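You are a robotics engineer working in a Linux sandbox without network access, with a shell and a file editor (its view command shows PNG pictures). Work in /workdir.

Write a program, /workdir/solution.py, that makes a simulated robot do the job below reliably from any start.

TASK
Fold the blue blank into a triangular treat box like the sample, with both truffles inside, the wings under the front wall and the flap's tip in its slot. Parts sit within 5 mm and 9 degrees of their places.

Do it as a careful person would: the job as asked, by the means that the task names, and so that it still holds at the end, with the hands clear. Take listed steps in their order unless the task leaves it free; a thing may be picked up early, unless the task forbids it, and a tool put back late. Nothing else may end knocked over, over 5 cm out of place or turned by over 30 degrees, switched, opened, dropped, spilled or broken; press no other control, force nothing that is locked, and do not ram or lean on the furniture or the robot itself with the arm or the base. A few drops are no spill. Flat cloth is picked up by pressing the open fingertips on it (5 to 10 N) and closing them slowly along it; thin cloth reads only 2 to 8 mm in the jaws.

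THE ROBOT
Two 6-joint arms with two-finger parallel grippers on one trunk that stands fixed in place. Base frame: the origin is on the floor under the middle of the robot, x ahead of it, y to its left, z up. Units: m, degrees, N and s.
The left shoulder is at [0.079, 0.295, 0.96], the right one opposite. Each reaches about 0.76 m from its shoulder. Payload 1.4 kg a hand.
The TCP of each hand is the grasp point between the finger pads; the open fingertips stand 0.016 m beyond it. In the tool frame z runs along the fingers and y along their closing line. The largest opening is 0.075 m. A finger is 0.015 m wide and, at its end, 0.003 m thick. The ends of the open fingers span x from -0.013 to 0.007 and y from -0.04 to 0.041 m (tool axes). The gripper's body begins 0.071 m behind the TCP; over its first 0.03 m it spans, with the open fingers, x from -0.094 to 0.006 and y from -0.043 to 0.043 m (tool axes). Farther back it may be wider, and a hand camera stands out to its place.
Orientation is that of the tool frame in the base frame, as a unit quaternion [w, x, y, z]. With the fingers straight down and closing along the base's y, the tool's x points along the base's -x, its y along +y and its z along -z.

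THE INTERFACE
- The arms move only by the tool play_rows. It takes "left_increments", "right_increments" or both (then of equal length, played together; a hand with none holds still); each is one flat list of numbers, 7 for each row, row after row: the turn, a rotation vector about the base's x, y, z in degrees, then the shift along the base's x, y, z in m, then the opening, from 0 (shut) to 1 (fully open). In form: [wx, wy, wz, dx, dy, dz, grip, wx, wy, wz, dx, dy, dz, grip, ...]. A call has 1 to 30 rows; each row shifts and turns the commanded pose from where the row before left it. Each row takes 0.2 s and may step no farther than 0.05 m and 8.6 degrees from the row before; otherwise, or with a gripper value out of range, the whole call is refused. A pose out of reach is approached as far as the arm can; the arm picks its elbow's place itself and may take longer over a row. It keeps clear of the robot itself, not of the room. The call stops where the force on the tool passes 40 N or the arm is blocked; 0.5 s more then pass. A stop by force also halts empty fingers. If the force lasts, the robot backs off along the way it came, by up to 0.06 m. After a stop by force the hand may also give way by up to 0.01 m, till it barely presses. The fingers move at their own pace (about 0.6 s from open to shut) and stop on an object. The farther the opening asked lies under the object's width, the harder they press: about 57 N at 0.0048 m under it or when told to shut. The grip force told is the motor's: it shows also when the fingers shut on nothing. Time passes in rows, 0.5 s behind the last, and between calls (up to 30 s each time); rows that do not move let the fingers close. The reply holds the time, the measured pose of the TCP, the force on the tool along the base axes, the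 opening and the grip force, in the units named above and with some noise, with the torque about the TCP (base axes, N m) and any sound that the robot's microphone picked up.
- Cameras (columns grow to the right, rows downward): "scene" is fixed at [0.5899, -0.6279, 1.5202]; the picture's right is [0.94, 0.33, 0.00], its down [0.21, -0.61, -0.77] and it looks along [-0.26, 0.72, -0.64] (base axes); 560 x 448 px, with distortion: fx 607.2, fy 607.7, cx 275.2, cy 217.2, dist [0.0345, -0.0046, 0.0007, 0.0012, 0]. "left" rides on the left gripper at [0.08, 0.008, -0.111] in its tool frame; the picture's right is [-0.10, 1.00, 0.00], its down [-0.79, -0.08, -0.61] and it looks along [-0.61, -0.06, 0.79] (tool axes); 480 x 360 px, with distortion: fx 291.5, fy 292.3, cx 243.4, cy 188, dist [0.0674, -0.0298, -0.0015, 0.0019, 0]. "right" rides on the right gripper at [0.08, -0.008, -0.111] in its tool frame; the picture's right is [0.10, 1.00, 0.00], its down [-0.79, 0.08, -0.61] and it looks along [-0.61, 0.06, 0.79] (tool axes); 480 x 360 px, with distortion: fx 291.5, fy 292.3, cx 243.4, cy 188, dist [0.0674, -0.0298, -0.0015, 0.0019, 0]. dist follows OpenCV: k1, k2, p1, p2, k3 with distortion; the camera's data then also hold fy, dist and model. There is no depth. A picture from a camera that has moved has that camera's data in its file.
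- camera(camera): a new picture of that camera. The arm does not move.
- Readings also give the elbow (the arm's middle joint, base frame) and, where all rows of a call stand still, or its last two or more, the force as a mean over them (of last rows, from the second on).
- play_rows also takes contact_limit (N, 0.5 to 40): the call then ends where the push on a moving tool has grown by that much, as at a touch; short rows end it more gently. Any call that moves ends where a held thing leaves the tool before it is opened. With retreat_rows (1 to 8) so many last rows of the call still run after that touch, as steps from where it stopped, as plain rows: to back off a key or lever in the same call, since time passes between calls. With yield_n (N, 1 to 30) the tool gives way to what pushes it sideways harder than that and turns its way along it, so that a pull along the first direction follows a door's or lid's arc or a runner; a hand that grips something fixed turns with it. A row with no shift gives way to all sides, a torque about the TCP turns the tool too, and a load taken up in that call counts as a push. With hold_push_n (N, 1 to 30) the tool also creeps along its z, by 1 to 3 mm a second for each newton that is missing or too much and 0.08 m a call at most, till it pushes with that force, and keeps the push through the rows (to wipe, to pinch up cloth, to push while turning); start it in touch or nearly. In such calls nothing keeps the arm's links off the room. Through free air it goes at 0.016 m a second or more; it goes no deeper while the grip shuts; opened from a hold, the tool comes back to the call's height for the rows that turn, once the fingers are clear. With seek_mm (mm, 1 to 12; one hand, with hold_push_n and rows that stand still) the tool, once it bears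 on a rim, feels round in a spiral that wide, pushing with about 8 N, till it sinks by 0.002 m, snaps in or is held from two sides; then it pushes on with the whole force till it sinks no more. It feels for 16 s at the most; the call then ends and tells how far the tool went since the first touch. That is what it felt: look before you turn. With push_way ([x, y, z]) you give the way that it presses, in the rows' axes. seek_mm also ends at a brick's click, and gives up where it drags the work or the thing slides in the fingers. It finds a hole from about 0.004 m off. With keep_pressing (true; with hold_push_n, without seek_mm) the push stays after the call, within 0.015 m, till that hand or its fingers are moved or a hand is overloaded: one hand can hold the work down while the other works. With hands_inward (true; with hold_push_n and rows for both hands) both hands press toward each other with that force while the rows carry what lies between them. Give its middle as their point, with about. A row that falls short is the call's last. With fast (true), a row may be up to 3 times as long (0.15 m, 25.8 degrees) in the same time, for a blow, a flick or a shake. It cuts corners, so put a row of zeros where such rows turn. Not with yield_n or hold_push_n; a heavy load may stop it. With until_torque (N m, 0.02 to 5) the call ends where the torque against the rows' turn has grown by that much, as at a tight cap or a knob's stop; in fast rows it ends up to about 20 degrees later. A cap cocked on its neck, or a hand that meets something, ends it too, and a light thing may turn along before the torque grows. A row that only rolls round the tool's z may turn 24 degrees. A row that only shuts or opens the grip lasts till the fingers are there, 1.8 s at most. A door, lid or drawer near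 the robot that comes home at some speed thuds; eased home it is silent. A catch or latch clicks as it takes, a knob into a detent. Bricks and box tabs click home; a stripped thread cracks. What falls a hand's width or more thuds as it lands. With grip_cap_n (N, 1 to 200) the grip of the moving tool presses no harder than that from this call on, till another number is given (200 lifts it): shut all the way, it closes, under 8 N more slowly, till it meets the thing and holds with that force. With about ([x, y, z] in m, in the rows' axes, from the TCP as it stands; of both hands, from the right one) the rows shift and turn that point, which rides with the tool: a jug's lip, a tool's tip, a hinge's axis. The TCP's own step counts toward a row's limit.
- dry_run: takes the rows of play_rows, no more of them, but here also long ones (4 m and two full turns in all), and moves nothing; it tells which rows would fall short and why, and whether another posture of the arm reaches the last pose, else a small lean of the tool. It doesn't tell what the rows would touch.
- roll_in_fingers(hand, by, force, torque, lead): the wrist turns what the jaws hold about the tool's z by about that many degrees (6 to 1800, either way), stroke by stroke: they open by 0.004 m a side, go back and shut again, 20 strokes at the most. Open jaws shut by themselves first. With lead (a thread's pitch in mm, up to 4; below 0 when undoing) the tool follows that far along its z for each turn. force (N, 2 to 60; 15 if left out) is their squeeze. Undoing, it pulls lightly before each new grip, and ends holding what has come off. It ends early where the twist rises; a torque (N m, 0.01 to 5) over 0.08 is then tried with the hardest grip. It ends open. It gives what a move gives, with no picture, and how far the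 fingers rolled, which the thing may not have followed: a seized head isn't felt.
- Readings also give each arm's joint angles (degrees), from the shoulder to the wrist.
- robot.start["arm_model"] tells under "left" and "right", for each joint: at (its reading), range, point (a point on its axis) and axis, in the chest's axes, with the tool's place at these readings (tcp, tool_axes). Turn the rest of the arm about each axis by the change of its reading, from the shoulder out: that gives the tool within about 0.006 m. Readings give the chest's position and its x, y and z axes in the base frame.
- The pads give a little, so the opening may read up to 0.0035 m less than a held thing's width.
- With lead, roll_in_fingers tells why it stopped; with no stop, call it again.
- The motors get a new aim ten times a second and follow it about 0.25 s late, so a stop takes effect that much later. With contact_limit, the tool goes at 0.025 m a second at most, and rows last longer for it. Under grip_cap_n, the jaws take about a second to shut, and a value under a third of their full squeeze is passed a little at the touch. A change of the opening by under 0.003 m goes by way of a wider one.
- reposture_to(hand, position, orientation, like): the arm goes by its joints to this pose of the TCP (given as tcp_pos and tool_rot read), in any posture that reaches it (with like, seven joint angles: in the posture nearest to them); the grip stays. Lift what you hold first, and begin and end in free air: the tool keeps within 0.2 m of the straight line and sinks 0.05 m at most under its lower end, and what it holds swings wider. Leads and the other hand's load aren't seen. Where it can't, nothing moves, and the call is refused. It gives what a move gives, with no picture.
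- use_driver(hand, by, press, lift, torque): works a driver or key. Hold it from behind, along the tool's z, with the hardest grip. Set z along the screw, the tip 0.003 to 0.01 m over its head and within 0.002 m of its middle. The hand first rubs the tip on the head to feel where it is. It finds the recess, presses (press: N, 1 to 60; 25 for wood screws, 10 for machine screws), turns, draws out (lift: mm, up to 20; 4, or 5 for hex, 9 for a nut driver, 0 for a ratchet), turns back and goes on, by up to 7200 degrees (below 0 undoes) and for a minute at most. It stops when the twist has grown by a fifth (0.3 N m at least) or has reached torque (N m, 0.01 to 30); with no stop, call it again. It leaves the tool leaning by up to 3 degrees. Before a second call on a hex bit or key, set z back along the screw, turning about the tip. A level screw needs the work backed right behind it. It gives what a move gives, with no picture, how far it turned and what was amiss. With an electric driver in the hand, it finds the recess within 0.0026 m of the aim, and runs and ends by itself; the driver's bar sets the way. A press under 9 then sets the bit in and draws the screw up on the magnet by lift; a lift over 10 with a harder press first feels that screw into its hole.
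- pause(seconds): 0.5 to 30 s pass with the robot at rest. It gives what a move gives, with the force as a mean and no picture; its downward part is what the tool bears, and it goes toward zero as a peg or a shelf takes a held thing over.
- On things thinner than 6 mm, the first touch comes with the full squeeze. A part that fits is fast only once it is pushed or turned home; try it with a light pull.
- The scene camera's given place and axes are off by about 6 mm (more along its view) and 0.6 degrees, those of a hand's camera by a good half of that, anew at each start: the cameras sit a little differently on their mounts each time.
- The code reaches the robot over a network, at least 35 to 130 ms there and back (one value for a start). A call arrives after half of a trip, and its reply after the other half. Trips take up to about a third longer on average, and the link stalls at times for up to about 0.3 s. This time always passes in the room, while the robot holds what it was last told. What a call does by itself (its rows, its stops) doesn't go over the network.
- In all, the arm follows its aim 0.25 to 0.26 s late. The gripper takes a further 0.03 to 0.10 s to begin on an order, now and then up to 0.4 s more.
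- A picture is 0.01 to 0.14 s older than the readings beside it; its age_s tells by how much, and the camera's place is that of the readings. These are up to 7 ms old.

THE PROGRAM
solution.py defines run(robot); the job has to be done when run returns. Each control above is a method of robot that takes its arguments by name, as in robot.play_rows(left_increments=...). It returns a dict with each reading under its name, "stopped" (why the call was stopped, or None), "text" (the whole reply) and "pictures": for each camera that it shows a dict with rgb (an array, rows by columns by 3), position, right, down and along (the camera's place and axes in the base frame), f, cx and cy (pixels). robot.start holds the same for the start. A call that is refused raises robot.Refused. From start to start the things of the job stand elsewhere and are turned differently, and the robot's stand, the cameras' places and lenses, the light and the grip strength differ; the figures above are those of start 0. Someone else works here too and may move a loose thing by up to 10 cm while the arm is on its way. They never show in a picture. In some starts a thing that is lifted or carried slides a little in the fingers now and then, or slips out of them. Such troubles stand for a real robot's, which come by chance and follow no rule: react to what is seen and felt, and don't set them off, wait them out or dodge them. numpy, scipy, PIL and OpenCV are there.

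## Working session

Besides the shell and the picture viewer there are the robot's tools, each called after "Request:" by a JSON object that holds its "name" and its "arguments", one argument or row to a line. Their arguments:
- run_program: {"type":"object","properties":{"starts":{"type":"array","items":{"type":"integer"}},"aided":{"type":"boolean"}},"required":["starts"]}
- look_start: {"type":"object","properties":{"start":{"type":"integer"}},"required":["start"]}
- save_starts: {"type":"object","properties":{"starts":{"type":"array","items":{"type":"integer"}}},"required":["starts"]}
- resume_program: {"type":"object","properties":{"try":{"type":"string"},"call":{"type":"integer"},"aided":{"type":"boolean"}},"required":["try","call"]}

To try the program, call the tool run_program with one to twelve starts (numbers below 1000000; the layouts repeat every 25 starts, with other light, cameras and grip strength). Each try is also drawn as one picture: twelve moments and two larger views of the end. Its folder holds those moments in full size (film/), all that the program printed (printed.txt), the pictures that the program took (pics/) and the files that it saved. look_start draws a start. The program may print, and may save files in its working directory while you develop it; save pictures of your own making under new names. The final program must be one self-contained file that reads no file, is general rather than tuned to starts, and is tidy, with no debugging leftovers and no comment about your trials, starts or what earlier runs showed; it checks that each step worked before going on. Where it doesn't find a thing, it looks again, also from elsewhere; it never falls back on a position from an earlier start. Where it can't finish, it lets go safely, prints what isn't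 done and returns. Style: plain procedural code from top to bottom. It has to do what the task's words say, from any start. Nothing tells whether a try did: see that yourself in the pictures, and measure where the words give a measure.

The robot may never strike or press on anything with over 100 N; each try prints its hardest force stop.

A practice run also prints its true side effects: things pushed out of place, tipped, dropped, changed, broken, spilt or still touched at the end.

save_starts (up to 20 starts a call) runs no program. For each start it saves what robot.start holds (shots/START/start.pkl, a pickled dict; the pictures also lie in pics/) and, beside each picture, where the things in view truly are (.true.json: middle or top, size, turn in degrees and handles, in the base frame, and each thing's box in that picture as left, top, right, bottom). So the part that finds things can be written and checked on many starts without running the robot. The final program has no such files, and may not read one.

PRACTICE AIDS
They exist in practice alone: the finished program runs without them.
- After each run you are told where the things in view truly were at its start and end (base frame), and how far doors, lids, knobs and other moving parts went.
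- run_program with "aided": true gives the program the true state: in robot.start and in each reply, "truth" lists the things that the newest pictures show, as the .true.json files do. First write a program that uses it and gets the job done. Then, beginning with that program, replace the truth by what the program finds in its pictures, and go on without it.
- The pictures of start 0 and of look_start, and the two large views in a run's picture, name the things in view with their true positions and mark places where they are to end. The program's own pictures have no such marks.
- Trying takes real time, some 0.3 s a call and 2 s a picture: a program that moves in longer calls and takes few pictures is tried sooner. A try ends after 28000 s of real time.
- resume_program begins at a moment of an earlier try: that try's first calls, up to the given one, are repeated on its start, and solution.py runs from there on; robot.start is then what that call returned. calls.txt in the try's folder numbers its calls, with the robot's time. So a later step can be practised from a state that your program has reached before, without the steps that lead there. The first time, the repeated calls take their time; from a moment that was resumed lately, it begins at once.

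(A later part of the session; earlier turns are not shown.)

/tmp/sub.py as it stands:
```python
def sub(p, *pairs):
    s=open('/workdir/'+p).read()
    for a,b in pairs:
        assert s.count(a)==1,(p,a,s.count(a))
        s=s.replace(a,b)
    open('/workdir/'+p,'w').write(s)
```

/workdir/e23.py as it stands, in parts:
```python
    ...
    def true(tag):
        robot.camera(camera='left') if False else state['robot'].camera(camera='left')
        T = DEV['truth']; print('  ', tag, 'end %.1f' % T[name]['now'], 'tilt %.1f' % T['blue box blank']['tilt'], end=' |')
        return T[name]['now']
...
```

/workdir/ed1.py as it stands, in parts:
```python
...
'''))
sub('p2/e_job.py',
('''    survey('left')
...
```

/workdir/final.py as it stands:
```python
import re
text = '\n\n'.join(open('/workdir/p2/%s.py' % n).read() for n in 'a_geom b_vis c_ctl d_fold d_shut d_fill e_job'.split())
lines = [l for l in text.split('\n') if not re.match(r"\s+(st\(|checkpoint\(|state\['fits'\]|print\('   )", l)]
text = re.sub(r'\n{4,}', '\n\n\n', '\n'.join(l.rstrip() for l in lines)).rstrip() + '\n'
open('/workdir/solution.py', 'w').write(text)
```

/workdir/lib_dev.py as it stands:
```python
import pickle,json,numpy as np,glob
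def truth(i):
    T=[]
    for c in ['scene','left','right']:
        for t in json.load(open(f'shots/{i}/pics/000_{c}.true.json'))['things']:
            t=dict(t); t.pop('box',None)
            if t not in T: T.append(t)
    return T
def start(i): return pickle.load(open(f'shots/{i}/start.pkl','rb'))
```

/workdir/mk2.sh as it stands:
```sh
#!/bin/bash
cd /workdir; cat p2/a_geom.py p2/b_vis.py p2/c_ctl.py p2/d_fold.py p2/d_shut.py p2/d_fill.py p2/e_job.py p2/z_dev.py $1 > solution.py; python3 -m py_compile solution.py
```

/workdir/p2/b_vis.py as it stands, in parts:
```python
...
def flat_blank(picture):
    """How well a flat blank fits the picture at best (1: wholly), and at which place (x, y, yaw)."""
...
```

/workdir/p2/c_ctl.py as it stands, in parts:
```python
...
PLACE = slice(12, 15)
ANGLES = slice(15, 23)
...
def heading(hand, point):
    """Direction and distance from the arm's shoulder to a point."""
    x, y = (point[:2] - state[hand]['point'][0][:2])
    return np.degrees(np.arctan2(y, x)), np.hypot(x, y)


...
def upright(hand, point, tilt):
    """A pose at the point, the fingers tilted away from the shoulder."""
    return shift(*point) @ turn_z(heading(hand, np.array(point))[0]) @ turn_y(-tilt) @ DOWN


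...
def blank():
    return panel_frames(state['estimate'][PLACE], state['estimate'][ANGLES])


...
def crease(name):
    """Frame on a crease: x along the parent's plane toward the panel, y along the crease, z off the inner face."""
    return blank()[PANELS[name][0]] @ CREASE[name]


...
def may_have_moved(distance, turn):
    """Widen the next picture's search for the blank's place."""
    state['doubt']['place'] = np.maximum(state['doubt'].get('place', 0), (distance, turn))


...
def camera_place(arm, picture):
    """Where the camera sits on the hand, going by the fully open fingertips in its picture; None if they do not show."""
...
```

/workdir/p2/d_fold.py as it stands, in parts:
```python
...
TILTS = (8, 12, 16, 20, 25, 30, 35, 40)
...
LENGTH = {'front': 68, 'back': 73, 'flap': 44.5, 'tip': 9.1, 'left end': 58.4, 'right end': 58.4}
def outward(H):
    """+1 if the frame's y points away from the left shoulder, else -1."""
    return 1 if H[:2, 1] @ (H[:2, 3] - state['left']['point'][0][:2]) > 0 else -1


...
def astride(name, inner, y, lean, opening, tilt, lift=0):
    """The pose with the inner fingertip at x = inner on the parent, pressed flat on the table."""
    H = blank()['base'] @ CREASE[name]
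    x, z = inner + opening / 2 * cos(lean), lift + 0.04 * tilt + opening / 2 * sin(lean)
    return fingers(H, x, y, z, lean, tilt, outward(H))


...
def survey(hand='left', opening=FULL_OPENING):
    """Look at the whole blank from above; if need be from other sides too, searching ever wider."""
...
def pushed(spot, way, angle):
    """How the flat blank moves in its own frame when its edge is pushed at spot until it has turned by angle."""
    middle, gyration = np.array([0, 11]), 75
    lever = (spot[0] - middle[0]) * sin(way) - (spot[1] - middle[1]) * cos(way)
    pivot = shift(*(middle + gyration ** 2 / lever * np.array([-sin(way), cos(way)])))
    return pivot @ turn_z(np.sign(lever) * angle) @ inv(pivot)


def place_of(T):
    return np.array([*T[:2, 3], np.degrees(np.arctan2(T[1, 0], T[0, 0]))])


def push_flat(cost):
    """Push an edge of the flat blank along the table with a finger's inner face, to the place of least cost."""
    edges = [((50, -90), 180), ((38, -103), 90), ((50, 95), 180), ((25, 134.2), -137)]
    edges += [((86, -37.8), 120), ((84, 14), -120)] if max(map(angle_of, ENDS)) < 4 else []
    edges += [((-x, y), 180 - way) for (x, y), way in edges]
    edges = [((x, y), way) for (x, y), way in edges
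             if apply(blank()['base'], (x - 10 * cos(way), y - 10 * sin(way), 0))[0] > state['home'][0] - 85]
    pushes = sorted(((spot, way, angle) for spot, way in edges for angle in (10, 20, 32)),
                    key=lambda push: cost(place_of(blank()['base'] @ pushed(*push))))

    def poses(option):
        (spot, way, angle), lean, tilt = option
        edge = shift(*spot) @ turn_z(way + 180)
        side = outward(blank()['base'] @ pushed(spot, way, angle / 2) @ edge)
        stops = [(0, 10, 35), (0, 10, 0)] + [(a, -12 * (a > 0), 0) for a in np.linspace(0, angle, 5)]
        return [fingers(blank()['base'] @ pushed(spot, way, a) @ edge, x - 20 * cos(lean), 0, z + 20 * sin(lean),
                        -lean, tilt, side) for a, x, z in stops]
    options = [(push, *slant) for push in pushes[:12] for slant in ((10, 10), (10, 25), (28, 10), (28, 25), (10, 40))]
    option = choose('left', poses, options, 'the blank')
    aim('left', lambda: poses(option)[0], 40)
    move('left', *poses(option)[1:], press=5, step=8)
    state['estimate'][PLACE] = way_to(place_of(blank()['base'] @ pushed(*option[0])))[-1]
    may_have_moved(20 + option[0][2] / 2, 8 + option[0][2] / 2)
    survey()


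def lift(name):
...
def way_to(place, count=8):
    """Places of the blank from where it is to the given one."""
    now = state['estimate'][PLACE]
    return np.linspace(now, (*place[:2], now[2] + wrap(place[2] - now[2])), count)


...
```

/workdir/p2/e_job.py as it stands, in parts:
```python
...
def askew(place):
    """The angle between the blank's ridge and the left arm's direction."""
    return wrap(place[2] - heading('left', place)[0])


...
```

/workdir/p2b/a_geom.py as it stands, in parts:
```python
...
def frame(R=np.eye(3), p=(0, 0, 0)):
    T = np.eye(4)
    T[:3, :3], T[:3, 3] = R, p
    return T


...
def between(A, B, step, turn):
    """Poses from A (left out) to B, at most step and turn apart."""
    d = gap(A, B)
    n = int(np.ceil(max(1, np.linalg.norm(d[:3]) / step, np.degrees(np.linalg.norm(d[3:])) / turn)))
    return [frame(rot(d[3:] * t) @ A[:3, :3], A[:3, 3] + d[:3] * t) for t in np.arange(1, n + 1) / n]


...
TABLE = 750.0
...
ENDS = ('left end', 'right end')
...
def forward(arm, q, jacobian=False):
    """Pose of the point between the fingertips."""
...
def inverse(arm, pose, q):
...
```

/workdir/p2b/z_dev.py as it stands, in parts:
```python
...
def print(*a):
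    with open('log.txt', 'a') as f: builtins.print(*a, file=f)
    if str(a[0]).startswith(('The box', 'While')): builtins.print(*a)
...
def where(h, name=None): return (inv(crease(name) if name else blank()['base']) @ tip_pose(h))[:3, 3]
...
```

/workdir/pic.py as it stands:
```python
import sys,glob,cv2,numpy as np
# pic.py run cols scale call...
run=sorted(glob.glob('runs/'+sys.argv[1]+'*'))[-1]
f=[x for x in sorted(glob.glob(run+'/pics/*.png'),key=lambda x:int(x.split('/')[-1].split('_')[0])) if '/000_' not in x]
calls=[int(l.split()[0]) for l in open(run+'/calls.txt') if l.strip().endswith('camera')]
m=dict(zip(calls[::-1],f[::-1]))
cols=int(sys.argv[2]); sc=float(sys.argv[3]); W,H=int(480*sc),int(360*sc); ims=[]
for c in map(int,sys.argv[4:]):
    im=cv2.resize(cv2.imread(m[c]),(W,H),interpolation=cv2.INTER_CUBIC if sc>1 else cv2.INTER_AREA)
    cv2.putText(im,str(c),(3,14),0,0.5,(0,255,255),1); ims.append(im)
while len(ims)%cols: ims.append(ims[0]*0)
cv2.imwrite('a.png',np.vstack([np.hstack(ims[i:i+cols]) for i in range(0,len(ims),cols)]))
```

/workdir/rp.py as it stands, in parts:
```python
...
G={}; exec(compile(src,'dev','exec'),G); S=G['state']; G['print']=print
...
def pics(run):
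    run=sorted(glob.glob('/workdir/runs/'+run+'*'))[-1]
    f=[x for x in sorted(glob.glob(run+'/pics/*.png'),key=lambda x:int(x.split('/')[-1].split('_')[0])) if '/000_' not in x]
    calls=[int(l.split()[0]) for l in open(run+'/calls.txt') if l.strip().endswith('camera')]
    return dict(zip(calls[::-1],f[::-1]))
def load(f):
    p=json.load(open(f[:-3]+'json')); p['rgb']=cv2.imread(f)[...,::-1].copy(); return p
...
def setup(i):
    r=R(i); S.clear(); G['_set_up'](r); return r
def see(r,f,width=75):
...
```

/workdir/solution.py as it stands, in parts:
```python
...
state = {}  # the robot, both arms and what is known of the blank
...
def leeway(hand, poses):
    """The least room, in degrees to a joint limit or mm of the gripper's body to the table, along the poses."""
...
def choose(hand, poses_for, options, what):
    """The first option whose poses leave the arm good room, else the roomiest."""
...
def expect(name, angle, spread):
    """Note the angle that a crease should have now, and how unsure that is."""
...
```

```bash
cd /workdir; python3 - <<'E'
from rp import *
ims=[]
for s in (250,252,253,254,255,256,257,258,259):
    P=pics('123_start%d'%s); c=max(k for k in P if 'right' in P[k]); im=cv2.imread(P[c])[0:200,130:400]
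    im=cv2.resize(im,None,fx=1.6,fy=1.6,interpolation=cv2.INTER_CUBIC); cv2.putText(im,str(s),(5,20),0,0.7,(0,255,255),2); ims.append(im)
cv2.imwrite('b.png',np.vstack([np.hstack(ims[i:i+3]) for i in (0,3,6)]))
E
grep camera runs/123_start251/calls.txt | awk '{printf "%s(%s) ",$1,$2}'
```

```text
3(4.8) 5(7.0) 8(11.8) 10(14.1) 13(17.2) 15(21.6) 17(24.3) 19(27.9) 21(30.8) 24(40.4) 26(43.1) 40(67.9) 42(71.0) 45(78.2) 47(80.6) 58(103.4) 60(106.1) 73(131.8) 75(135.8) 78(143.3) 80(146.3) 83(153.7) 85(156.8) 88(164.3) 90(167.8) 93(175.3) 95(178.0) 98(185.5) 100(188.9) 103(196.3) 105(199.1) 108(206.4) 110(209.2) 113(216.7) 115(219.4) 127(243.3) 129(246.1) 132(253.6) 134(256.4) 137(263.8) 139(266.6) 142(274.1) 144(277.1) 147(284.6) 149(287.8) 152(295.4) 154(298.6) 157(306.3) 159(309.7) 162(317.3) 164(320.7) 167(328.7) 169(331.3) 183(358.2) 185(361.6) 188(369.7) 190(372.7) 192(379.2) 194(386.5) 196(393.2) 199(400.6) 201(412.3) 203(424.8) 205(431.9) 207(444.3) 
```

View /workdir/b.png

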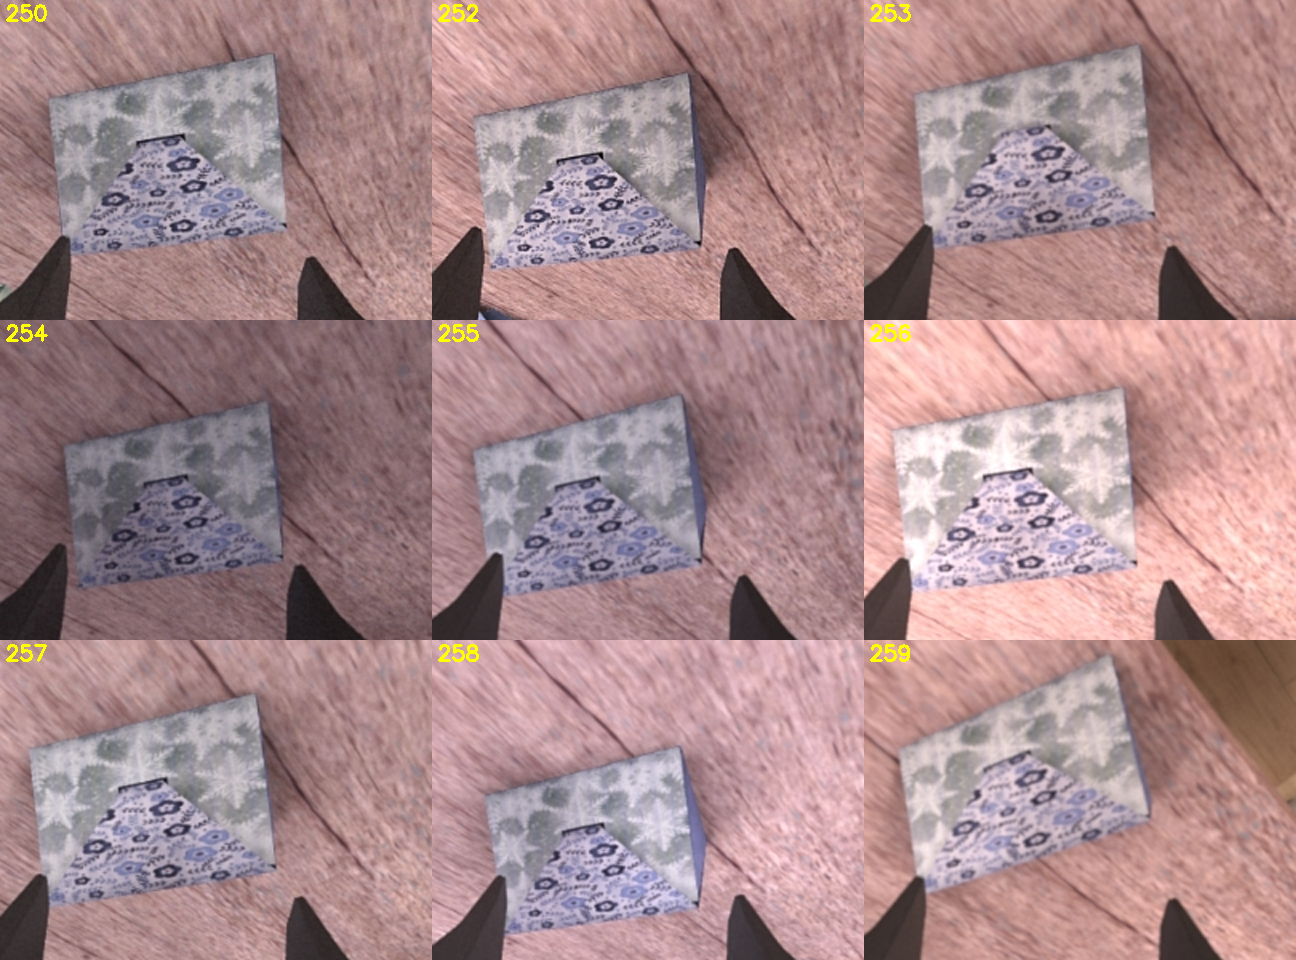

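View /workdir/runs/123_start251/film.png

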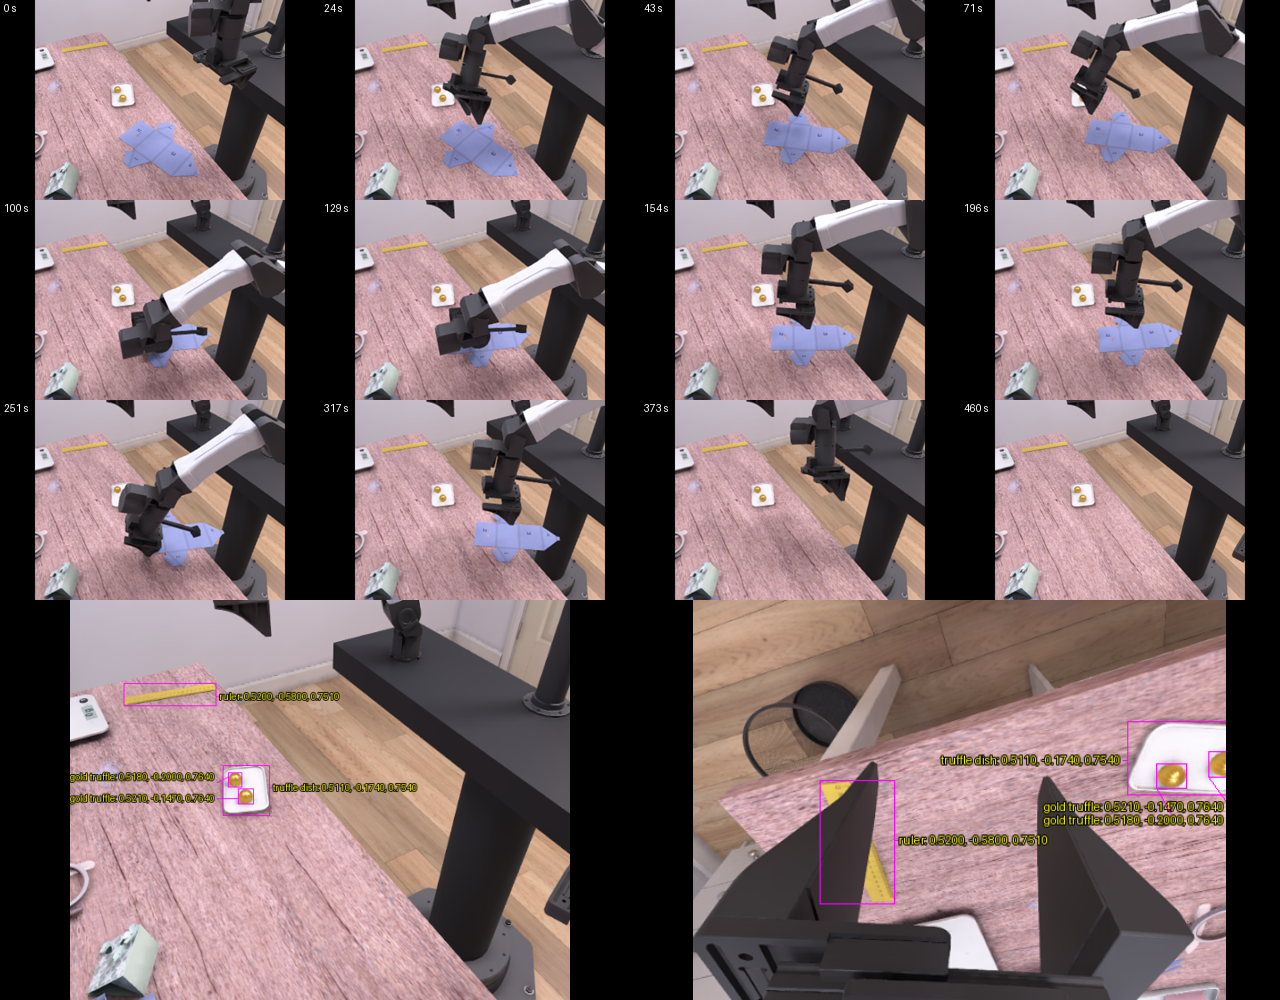

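```bash
cd /workdir && cat > t41.py <<'E'
from rp import *
cv2.setNumThreads(1)
P=pics('123_start251'); r=setup(251)
for h,cs in (('right',(3,5)),('left',(8,10))):
    pl=[camera_place(S[h],load(P[c])) for c in cs]; S[h]['mount']=frame(S[h]['mount_read'][:3,:3],np.mean(pl,0))
S['estimate'][PLACE]=flat_blank(load(P[13]))[1]
for c in sorted(P):
    if c<15 or c>186: continue
    if c>19: may_have_moved(40,25)
    if c in (40,58,73,127,183):
        for n in ENDS: S['doubt'][n]=15
    h,ok,f=see(r,P[c]); p=S['estimate'][PLACE]
    print(c,ok,f and '%d/%d'%(f['matched'].sum(),f['shown'].sum()),np.round(p),'askew %.0f dist %.0f'%(askew(p),heading('left',p)[1]),np.round(S['estimate'][ANGLES][4:6]),np.round(where(h)))
    if c==19: print('shoulder',S['left']['point'][0])
E
python3 t41.py; python3 pic.py 123_start251 4 0.7 169 183 185 188 190 192 194 207; python3 - <<'E'
from rp import *
ims=[]
for s in (253,252):
    P=pics('123_start%d'%s); c=max(k for k in P if 'left' in P[k]); im=cv2.imread(P[c])[20:200,130:370]; ims.append(cv2.resize(im,None,fx=3,fy=3,interpolation=cv2.INTER_CUBIC))
cv2.imwrite('b.png',np.hstack(ims))
E
```

```text
Traceback (most recent call last):
  File "/workdir/t41.py", line 3, in <module>
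    P=pics('123_start251'); r=setup(251)
                              ~~~~~^^^^^
  File "/workdir/rp.py", line 18, in setup
    r=R(i); S.clear(); G['_set_up'](r); return r
  File "/workdir/rp.py", line 15, in __init__
    def __init__(s,i): s.start=start(i)
                               ~~~~~^^^
  File "/workdir/lib_dev.py", line 9, in start
    def start(i): return pickle.load(open(f'shots/{i}/start.pkl','rb'))
                                     ~~~~^^^^^^^^^^^^^^^^^^^^^^^^^^^^^
FileNotFoundError: [Errno 2] No such file or directory: 'shots/251/start.pkl'
```

View /workdir/a.png

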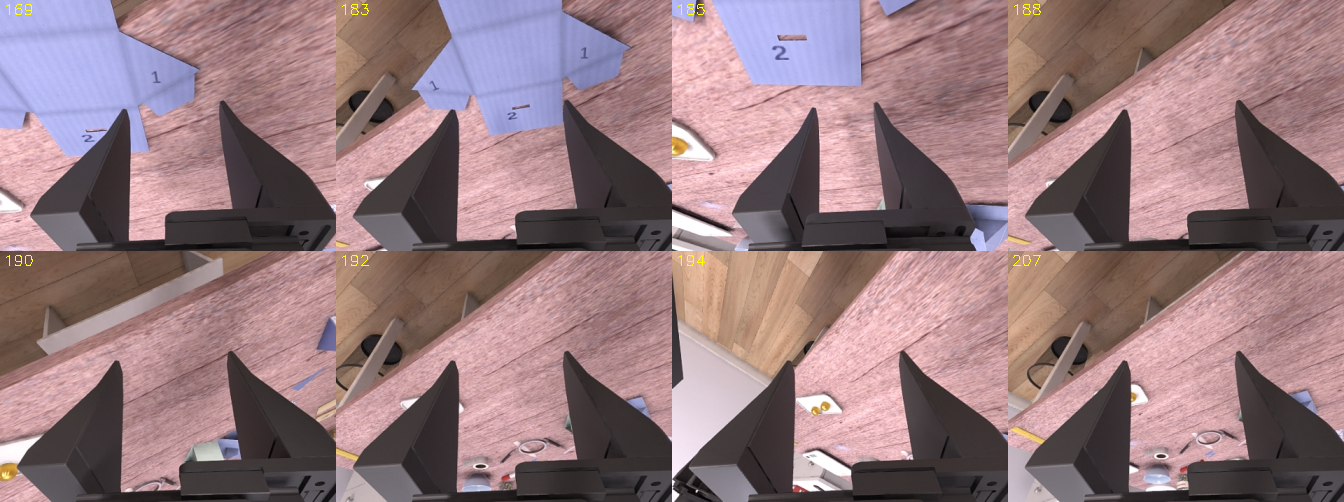

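View /workdir/b.png

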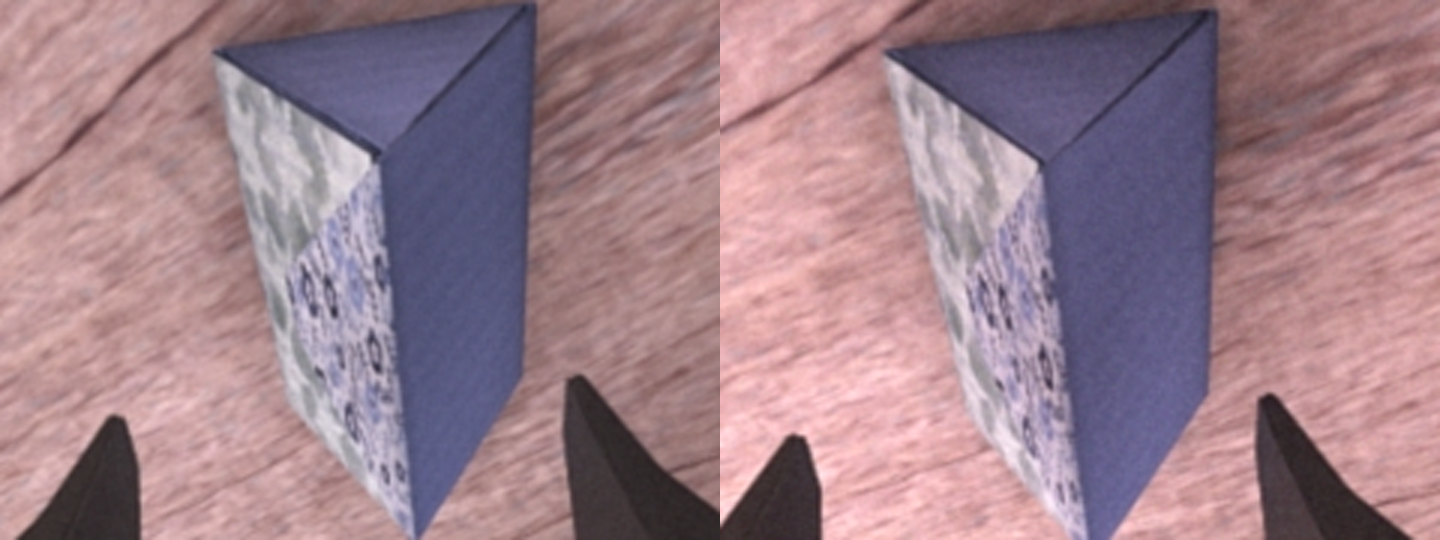

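Request:
{"name": "save_starts", "arguments": {
  "starts": [251]
}}

```text
shots/251: start.pkl, pics/000_scene.true.json, pics/000_right.true.json, pics/000_left.true.json
```

```bash
cd /workdir && python3 t41.py; python3 - <<'E'
from rp import *
ims=[]
for s in (253,259,252):
    P=pics('123_start%d'%s); c=max(k for k in P if 'right' in P[k]); im=cv2.imread(P[c])[50:130,190:280]; ims.append(cv2.resize(im,None,fx=5,fy=5,interpolation=cv2.INTER_CUBIC))
cv2.imwrite('b.png',np.hstack(ims))
print(sorted(pics('123_start253'))[-8:])
E
tail -32 runs/123_start253/calls.txt | awk '{printf "%s(%s,%s) ",$1,$2,substr($4,1,1)}'
```

```text
15 True 160/161 [518.  80.  19.] askew 45 dist 508 [-0.  0.] [-31.  11.  88.]
17 True 137/137 [516.  79.  19.] askew 45 dist 507 [-0.  0.] [-27. -19.  75.]
19 True 171/171 [514.  81.  19.] askew 45 dist 504 [-0.  0.] [11. 43. 63.]
shoulder [ 60.  299.9 919. ]
21 True 168/170 [514.  82.  19.] askew 45 dist 504 [-0.  0.] [37. 90. 37.]
24 True 155/156 [484.  56.  51.] askew 81 dist 489 [-0.  0.] [ 7. 18. 90.]
26 True 101/101 [483.  58.  51.] askew 81 dist 487 [-0.  0.] [-82. -12.  37.]
40 True 152/152 [477.  56.  50.] askew 80 dist 483 [1. 0.] [ 3. 18. 76.]
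42 True 52/52 [477.  56.  50.] askew 81 dist 483 [1. 0.] [-47. -97.  44.]
45 True 154/154 [484.  72.  67.] askew 95 dist 481 [1. 0.] [-1. 10. 85.]
47 True 95/95 [483.  71.  67.] askew 95 dist 481 [1. 0.] [-88. -12.  45.]
58 True 165/165 [483.  68.  66.] askew 94 dist 482 [1. 0.] [ 4. 20. 83.]
60 True 98/98 [483.  69.  66.] askew 95 dist 482 [1. 1.] [-84. -13.  45.]
73 True 165/165 [482.  68.  67.] askew 96 dist 481 [ 0. 19.] [ 4. 12. 84.]
75 True 54/54 [482.  67.  67.] askew 96 dist 481 [ 0. 19.] [ 43. -95.  51.]
78 True 152/152 [467.  59.  50.] askew 80 dist 473 [ 0. 19.] [ 2.  4. 81.]
80 True 63/64 [467.  60.  50.] askew 81 dist 473 [ 1. 19.] [-46. -96.  44.]
83 True 165/166 [469.  74.  61.] askew 90 dist 468 [ 0. 20.] [ 1.  9. 81.]
85 True 71/71 [469.  72.  61.] askew 90 dist 468 [ 0. 20.] [-44. -89.  45.]
88 True 134/134 [470.  90.  78.] askew 105 dist 460 [ 0. 20.] [-5.  1. 86.]
90 True 58/58 [468.  88.  78.] askew 105 dist 460 [ 0. 20.] [ 41. -93.  44.]
93 True 165/165 [458.  78.  65.] askew 94 dist 456 [ 0. 20.] [-0.  9. 84.]
95 True 66/66 [459.  79.  65.] askew 94 dist 456 [ 0. 20.] [-47. -94.  43.]
98 True 151/152 [459.  92.  78.] askew 105 dist 450 [ 0. 20.] [ 2. 13. 87.]
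100 True 54/54 [458.  91.  78.] askew 106 dist 450 [ 0. 20.] [ 43. -98.  46.]
103 True 164/164 [449.  81.  66.] askew 95 dist 446 [ 1. 20.] [ 2.  9. 84.]
105 True 58/58 [449.  82.  66.] askew 96 dist 446 [ 1. 20.] [ 43. -94.  41.]
108 True 164/165 [439.  73.  52.] askew 83 dist 442 [ 0. 20.] [-7. 12. 84.]
110 True 66/66 [440.  73.  52.] askew 83 dist 442 [ 0. 20.] [-42. -94.  46.]
113 True 152/152 [442.  89.  67.] askew 96 dist 436 [ 0. 20.] [-1.  7. 87.]
115 True 108/109 [440.  87.  67.] askew 96 dist 435 [ 0. 20.] [85. -6. 41.]
127 True 152/152 [442.  91.  69.] askew 97 dist 436 [ 3. 20.] [-2. 15. 87.]
129 True 59/59 [441.  89.  69.] askew 97 dist 436 [ 3. 20.] [ 45. -93.  42.]
132 True 163/163 [429.  82.  54.] askew 84 dist 429 [ 3. 20.] [ 1.  9. 86.]
134 True 70/71 [430.  83.  54.] askew 85 dist 429 [ 3. 20.] [-46. -92.  40.]
137 True 148/150 [429.  99.  70.] askew 99 dist 421 [ 3. 20.] [-3.  7. 90.]
139 True 58/58 [429.  99.  70.] askew 99 dist 420 [ 3. 20.] [ 42. -96.  41.]
142 True 165/165 [422.  90.  59.] askew 89 dist 418 [ 3. 20.] [-1. 14. 84.]
144 True 66/67 [422.  90.  59.] askew 89 dist 418 [ 3. 20.] [-43. -94.  43.]
147 True 149/149 [426. 105.  74.] askew 102 dist 414 [ 3. 20.] [ 0. 11. 87.]
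149 True 76/77 [428. 104.  74.] askew 102 dist 417 [ 3. 20.] [ 43. -89.  44.]
152 True 160/162 [412.  97.  57.] askew 87 dist 406 [ 3. 20.] [ 1. -0. 85.]
154 True 78/80 [413.  95.  57.] askew 87 dist 408 [ 3. 20.] [-41. -85.  43.]
157 True 151/151 [415. 108.  71.] askew 99 dist 404 [ 3. 20.] [ 3. -0. 89.]
159 True 76/77 [416. 107.  71.] askew 99 dist 405 [ 3. 20.] [ 39. -89.  41.]
162 True 164/164 [400. 101.  54.] askew 85 dist 394 [ 3. 20.] [-1.  2. 87.]
164 True 74/75 [401. 100.  55.] askew 85 dist 395 [ 3. 20.] [-40. -88.  42.]
167 True 154/154 [405. 113.  69.] askew 97 dist 392 [ 3. 20.] [ 0.  5. 88.]
169 True 109/110 [401. 111.  69.] askew 97 dist 390 [ 3. 20.] [84. -5. 41.]
183 True 143/144 [399. 115.  67.] askew 96 dist 386 [24. 20.] [-2.  9. 88.]
185 True 72/74 [401. 115.  67.] askew 95 dist 388 [24. 20.] [ 42. -93.  40.]
[412, 421, 424, 427, 431, 434, 455, 458]
430(759.3,p) 431(759.4,c) 432(762.3,p) 433(766.0,p) 434(766.1,c) 435(768.2,p) 436(769.4,p) 437(770.5,p) 438(771.9,p) 439(773.1,p) 440(775.0,p) 441(776.8,p) 442(778.5,p) 443(780.3,p) 444(782.1,p) 445(783.9,p) 446(787.5,p) 447(790.2,p) 448(791.6,p) 449(793.0,p) 450(794.3,p) 451(795.9,p) 452(797.3,p) 453(802.3,p) 454(804.5,p) 455(804.5,c) 456(808.7,p) 457(813.7,p) 458(813.8,c) 459(819.7,p) 460(821.2,p) 461(822.8,p) 
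```

View /workdir/b.png

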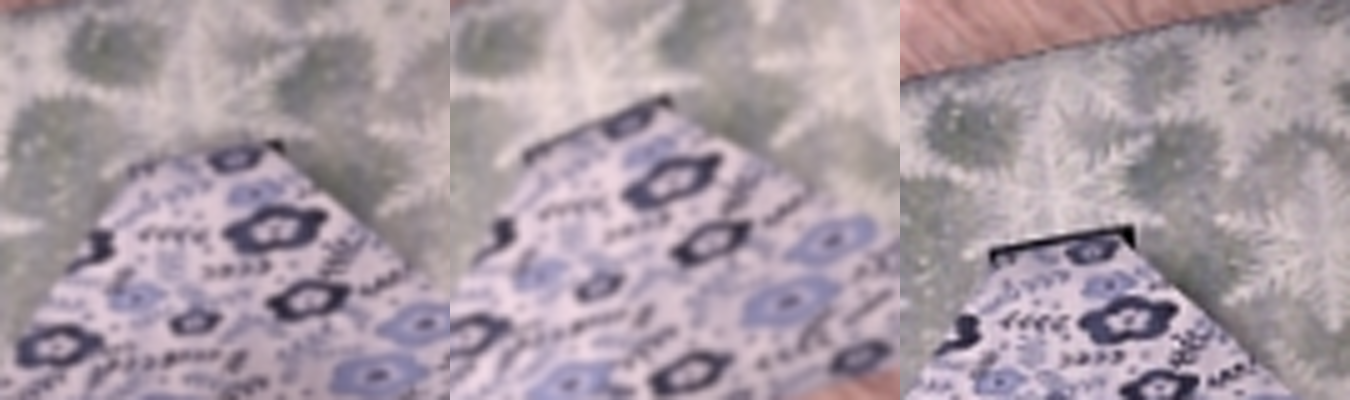

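```bash
cd /workdir && cp -r p2 p2_bak25 && cat > t42.py <<'E'
from rp import *
import sys,os,json,itertools
cv2.setNumThreads(1)
rule=sys.argv[1]
def sim(n,seed,rule):
    rng=np.random.default_rng(seed*100+n); r=setup(n)
    b=[t for f in ('scene','left','right') for t in json.load(open('shots/%d/pics/000_%s.true.json'%(n,f)))['things'] if t['name']=='blue box blank'][0]
    x,y=np.array(b['centre'][:2])*1000; S['estimate'][PLACE]=(x,y,b['yaw']); sh=S['left']['point'][0]
    S['home']=np.array([min(x, sh[0]+np.sqrt(max(0,495**2-(y-sh[1])**2)),495),y])
    a=S['left']; pose=upright('left',(x-30,y,TABLE+90),20); q=a['q']
    for p in between(forward(a,q),pose,60,15): q=inverse(a,p,q)
    a['q']=a['aim']=a['command']=q
    log=dict(n=0,minx=x,none=0); _choose=choose; picked={}
    def ch(hand,poses_for,options,what):
        if what=='the blank':
            cost=picked['cost']; now=cost(S['estimate'][PLACE])
            def after(o): return place_of(blank()['base']@pushed(*o[0]))
            if rule=='cap': options=[o for o in options if cost(after(o))<max(now,40)]
            if rule=='fence': options=[o for o in options if after(o)[0]>min(S['estimate'][PLACE][0],S['home'][0]-40)]
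        o=_choose(hand,poses_for,options,what); picked['o']=o; picked['base']=blank()['base']; return o
    def sv(*a):
        (spot,way,ang),_,_=picked['o']; S['estimate'][PLACE]=way_to(place_of(picked['base']@pushed(spot,way,ang+rng.uniform(-1,7))))[-1]+rng.normal(0,[2,2,1])
        log['n']+=1; log['minx']=min(log['minx'],S['estimate'][PLACE][0])
    def pf(cost):
        picked['cost']=cost; push_flat(cost)
    G.update(choose=ch,aim=lambda *a,**k:None,move=lambda *a,**k:None,survey=sv,push_flat=pf)
    def liftable(name):
        y=5*outward(crease(name)); L=LENGTH[name]
        try: _choose('left',lambda t:[astride(name,0,y,l,L,t) for l in (0,28,56)],TILTS,''); return True
        except Trouble: return False
    ok=[]
    for slack in (1,0.4,1,0.4):
        S['slack']=slack
        try: G['present_ends']()
        except Trouble: log['none']+=1
        ok.append(all(map(liftable,ENDS)))
    p=S['estimate'][PLACE]; G.update(choose=_choose,push_flat=push_flat)
    return '%d/%d n%d x%+.0f(%+.0f) a%.0f %s%s'%(n,seed,log['n'],log['minx']-S['home'][0],log['minx']-x,askew(p),''.join('+' if o else '-' for o in ok),' none%d'%log['none'] if log['none'] else '')
print(rule,' | '.join(sim(n,s,rule) for n in range(25) for s in range(2) if os.path.exists('shots/%d/start.pkl'%n)))
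E
export OMP_NUM_THREADS=1 OPENBLAS_NUM_THREADS=1; time (timeout 200 python3 t42.py cap > o1.txt 2>&1 & timeout 200 python3 t42.py old > o2.txt 2>&1; wait); cat o2.txt o1.txt
```

```text
old 0/0 n4 x-13(-13) a92 ++++ | 0/1 n3 x-8(-8) a79 ++++ | 1/0 n1 x+4(-25) a82 ++++ | 1/1 n4 x-11(-40) a82 ++++ | 2/0 n5 x-5(-7) a85 ++++ | 2/1 n3 x-3(-5) a85 ++++ | 3/0 n2 x-18(-18) a84 ++++ | 3/1 n6 x-16(-16) a90 ++++ | 4/0 n12 x-8(-47) a87 ++++ | 4/1 n7 x+0(-39) a93 ++++ | 5/0 n3 x-9(-9) a85 ++++ | 5/1 n3 x-5(-5) a83 ++++ | 6/0 n17 x-11(-55) a84 ++++ | 6/1 n6 x+7(-37) a78 ++++ | 7/0 n6 x-14(-14) a92 ++++ | 7/1 n5 x-18(-18) a86 ++++ | 8/0 n7 x+23(-27) a81 ++++ | 8/1 n3 x+14(-36) a85 ++++ | 9/0 n28 x+31(-32) a78 ++++ | 9/1 n19 x+1(-62) a91 ++++ | 10/0 n4 x-13(-13) a90 ++++ | 10/1 n3 x-11(-11) a80 ++++ | 11/0 n2 x-8(-23) a79 ++++ | 11/1 n2 x-12(-27) a85 ++++ | 12/0 n18 x+44(-18) a90 ++++ | 12/1 n21 x+50(-12) a74 ++++ | 13/0 n3 x-10(-10) a86 ++++ | 13/1 n3 x+0(+0) a75 ++++ | 14/0 n2 x+0(+0) a87 ++++ | 14/1 n4 x-11(-11) a81 ++++ | 15/0 n8 x+31(-28) a81 ++++ | 15/1 n8 x+7(-52) a85 ++++ | 16/0 n5 x-9(-15) a85 ++++ | 16/1 n2 x-9(-15) a81 ++++ | 17/0 n4 x-12(-12) a89 ++++ | 17/1 n3 x-11(-11) a80 ++++ | 18/0 n23 x+6(-35) a76 ++++ | 18/1 n11 x+28(-12) a81 ++++ none3 | 19/0 n3 x-9(-18) a80 ++++ | 19/1 n4 x-11(-19) a80 ++++ | 20/0 n15 x+35(-25) a88 ++++ | 20/1 n17 x+39(-21) a80 ++++ | 21/0 n5 x-12(-12) a80 ++++ | 21/1 n2 x-9(-9) a87 ++++ | 22/0 n6 x-27(-27) a73 ++++ | 22/1 n6 x-19(-19) a73 ++++ | 23/0 n4 x-13(-13) a86 ++++ | 23/1 n4 x-14(-14) a88 ++++ | 24/0 n2 x-13(-13) a85 ++++ | 24/1 n7 x-15(-15) a83 ++++
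cap 0/0 n4 x-13(-13) a92 ++++ | 0/1 n3 x-8(-8) a79 ++++ | 1/0 n1 x+4(-25) a82 ++++ | 1/1 n4 x-11(-40) a82 ++++ | 2/0 n5 x-5(-7) a85 ++++ | 2/1 n3 x-3(-5) a85 ++++ | 3/0 n2 x-18(-18) a84 ++++ | 3/1 n6 x-16(-16) a90 ++++ | 4/0 n12 x-8(-47) a87 ++++ | 4/1 n7 x+0(-39) a93 ++++ | 5/0 n3 x-9(-9) a85 ++++ | 5/1 n3 x-5(-5) a83 ++++ | 6/0 n17 x-11(-55) a84 ++++ | 6/1 n6 x+7(-37) a78 ++++ | 7/0 n6 x-14(-14) a92 ++++ | 7/1 n5 x-18(-18) a86 ++++ | 8/0 n7 x+23(-27) a81 ++++ | 8/1 n3 x+14(-36) a85 ++++ | 9/0 n26 x+31(-32) a78 ++++ none1 | 9/1 n19 x+1(-62) a91 ++++ | 10/0 n4 x-13(-13) a90 ++++ | 10/1 n3 x-11(-11) a80 ++++ | 11/0 n2 x-8(-23) a79 ++++ | 11/1 n2 x-12(-27) a85 ++++ | 12/0 n18 x+44(-18) a90 ++++ | 12/1 n21 x+50(-12) a74 ++++ | 13/0 n3 x-10(-10) a86 ++++ | 13/1 n3 x+0(+0) a75 ++++ | 14/0 n2 x+0(+0) a87 ++++ | 14/1 n4 x-11(-11) a81 ++++ | 15/0 n8 x+31(-28) a81 ++++ | 15/1 n8 x+7(-52) a85 ++++ | 16/0 n5 x-9(-15) a85 ++++ | 16/1 n2 x-9(-15) a81 ++++ | 17/0 n4 x-12(-12) a89 ++++ | 17/1 n3 x-11(-11) a80 ++++ | 18/0 n23 x+6(-35) a76 ++++ | 18/1 n11 x+28(-12) a81 ++++ none3 | 19/0 n3 x-9(-18) a80 ++++ | 19/1 n4 x-11(-19) a80 ++++ | 20/0 n15 x+35(-25) a88 ++++ | 20/1 n17 x+39(-21) a80 ++++ | 21/0 n5 x-12(-12) a80 ++++ | 21/1 n2 x-9(-9) a87 ++++ | 22/0 n6 x-27(-27) a73 ++++ | 22/1 n6 x-19(-19) a73 ++++ | 23/0 n4 x-13(-13) a86 ++++ | 23/1 n4 x-14(-14) a88 ++++ | 24/0 n2 x-13(-13) a85 ++++ | 24/1 n7 x-15(-15) a83 ++++
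real	1m55.099s
user	3m36.149s
sys	0m0.283s
```

```bash
cd /workdir && python3 - <<'E'
from sub import sub
sub('p2/d_fold.py',
('''    """Push an edge of the flat blank along the table with a finger's inner face, to the place of least cost."""
''','''    """Push an edge of the flat blank along the table with a finger's inner face, to the place of least cost.

    False if no push within reach is of use; one that ends at a high cost must lower it, or the blank would stray."""
    def outcome(push):
        return cost(place_of(blank()['base'] @ pushed(*push)))
'''),
('''    pushes = sorted(((spot, way, angle) for spot, way in edges for angle in (10, 20, 32)),
                    key=lambda push: cost(place_of(blank()['base'] @ pushed(*push))))
''','''    pushes = sorted(((spot, way, angle) for spot, way in edges for angle in (10, 20, 32)), key=outcome)
    pushes = [push for push in pushes if outcome(push) < max(40, cost(state['estimate'][PLACE]))]
'''),
('''    option = choose('left', poses, options, 'the blank')
''','''    try:
        option = choose('left', poses, options, 'the blank')
    except Trouble:
        return False
'''),
('''    may_have_moved(20 + option[0][2] / 2, 8 + option[0][2] / 2)
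    survey()
''','''    may_have_moved(20 + option[0][2] / 2, 8 + option[0][2] / 2)
    survey()
    return True
'''))
sub('p2/e_job.py',('''        push_flat(cost)
''','''        if not push_flat(cost):
            return
'''))
E
cat > t43.py <<'E'
from rp import *
rng=np.random.default_rng(0)
for place in ((482,68,67),(470,90,78),(449,81,66),(514,81,19),(560,81,-10)):
  for rep in range(2):
    r=setup(251); S['estimate'][PLACE]=place; S['home']=np.array([495.,81]); expect('left end',20,1)
    a=S['left']; pose=upright('left',(470,80,TABLE+90),20); q=a['q']
    for p in between(forward(a,q),pose,60,15): q=inverse(a,p,q)
    a['q']=a['aim']=a['command']=q; picked={}; path=[]
    def ch(*k):
        o=choose(*k); picked.update(o=o,base=blank()['base']); return o
    def sv():
        (spot,way,ang),_,_=picked['o']; S['estimate'][PLACE]=way_to(place_of(picked['base']@pushed(spot,way,ang+rng.uniform(2,7))))[-1]; path.append(int(S['estimate'][PLACE][0]))
    G.update(choose=ch,aim=lambda *a,**k:None,move=lambda *a,**k:None,survey=sv)
    for slack in (0.4,1,0.4,1): S['slack']=slack; G['present_ends']()
    ok=[max(leeway('left',[astride(n,0,5*outward(crease(n)),l,LENGTH[n],t) for l in (0,28,56)]) for t in TILTS) for n in ENDS]
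    print(place,path,np.round(S['estimate'][PLACE]),round(askew(S['estimate'][PLACE])),np.round(ok))
E
OMP_NUM_THREADS=1 timeout 100 python3 t43.py; python3 final.py; cp solution.py final_v6.py; awk 'length>125' solution.py | wc -l; grep -c "DEV\|checkpoint\|truth" solution.py; python3 -c "import solution"; diff final_v5.py final_v6.py
```

```text
(482, 68, 67) [473, 481, 473, 481] [481.  66.  65.] 94 [28. 28.]
(482, 68, 67) [472, 482, 473, 482, 474, 483] [483.  71.  70.] 98 [28. 28.]
(470, 90, 78) [463, 468, 461, 467, 458, 466, 456, 465, 457, 465, 458, 465, 456, 465, 456, 465, 470, 459, 467, 459, 467] [468.  82.  71.] 99 [30. 28.]
(470, 90, 78) [464, 469, 463, 469, 463, 469, 462, 469, 464, 469, 464, 470, 459, 467, 458, 465, 456, 464, 470, 458, 466] [466.  78.  67.] 96 [30. 29.]
(449, 81, 66) [] [449.  81.  66.] 95 [30. 30.]
(449, 81, 66) [] [449.  81.  66.] 95 [30. 30.]
(514, 81, 19) [485] [485.  58.  57.] 87 [28. 28.]
(514, 81, 19) [487] [487.  62.  53.] 82 [28. 28.]
(560, 81, -10) [536, 519, 528, 537, 529, 537, 529, 536, 529, 537, 530] [530.  48.  60.] 88 [27. 27.]
(560, 81, -10) [536, 519, 529, 535, 543, 533, 543, 535, 544, 529, 521] [521.  40.  59.] 89 [27. 27.]
0
0
896c896,900
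<     """Push an edge of the flat blank along the table with a finger's inner face, to the place of least cost."""
---
>     """Push an edge of the flat blank along the table with a finger's inner face, to the place of least cost.
> 
>     False if no push within reach is of use; one that ends at a high cost must lower it, or the blank would stray."""
>     def outcome(push):
>         return cost(place_of(blank()['base'] @ pushed(*push)))
902,903c906,907
<     pushes = sorted(((spot, way, angle) for spot, way in edges for angle in (10, 20, 32)),
<                     key=lambda push: cost(place_of(blank()['base'] @ pushed(*push))))
---
>     pushes = sorted(((spot, way, angle) for spot, way in edges for angle in (10, 20, 32)), key=outcome)
>     pushes = [push for push in pushes if outcome(push) < max(40, cost(state['estimate'][PLACE]))]
913c917,920
<     option = choose('left', poses, options, 'the blank')
---
>     try:
>         option = choose('left', poses, options, 'the blank')
>     except Trouble:
>         return False
918a926
>     return True
1651c1659,1660
<         push_flat(cost)
---
>         if not push_flat(cost):
>             return
```

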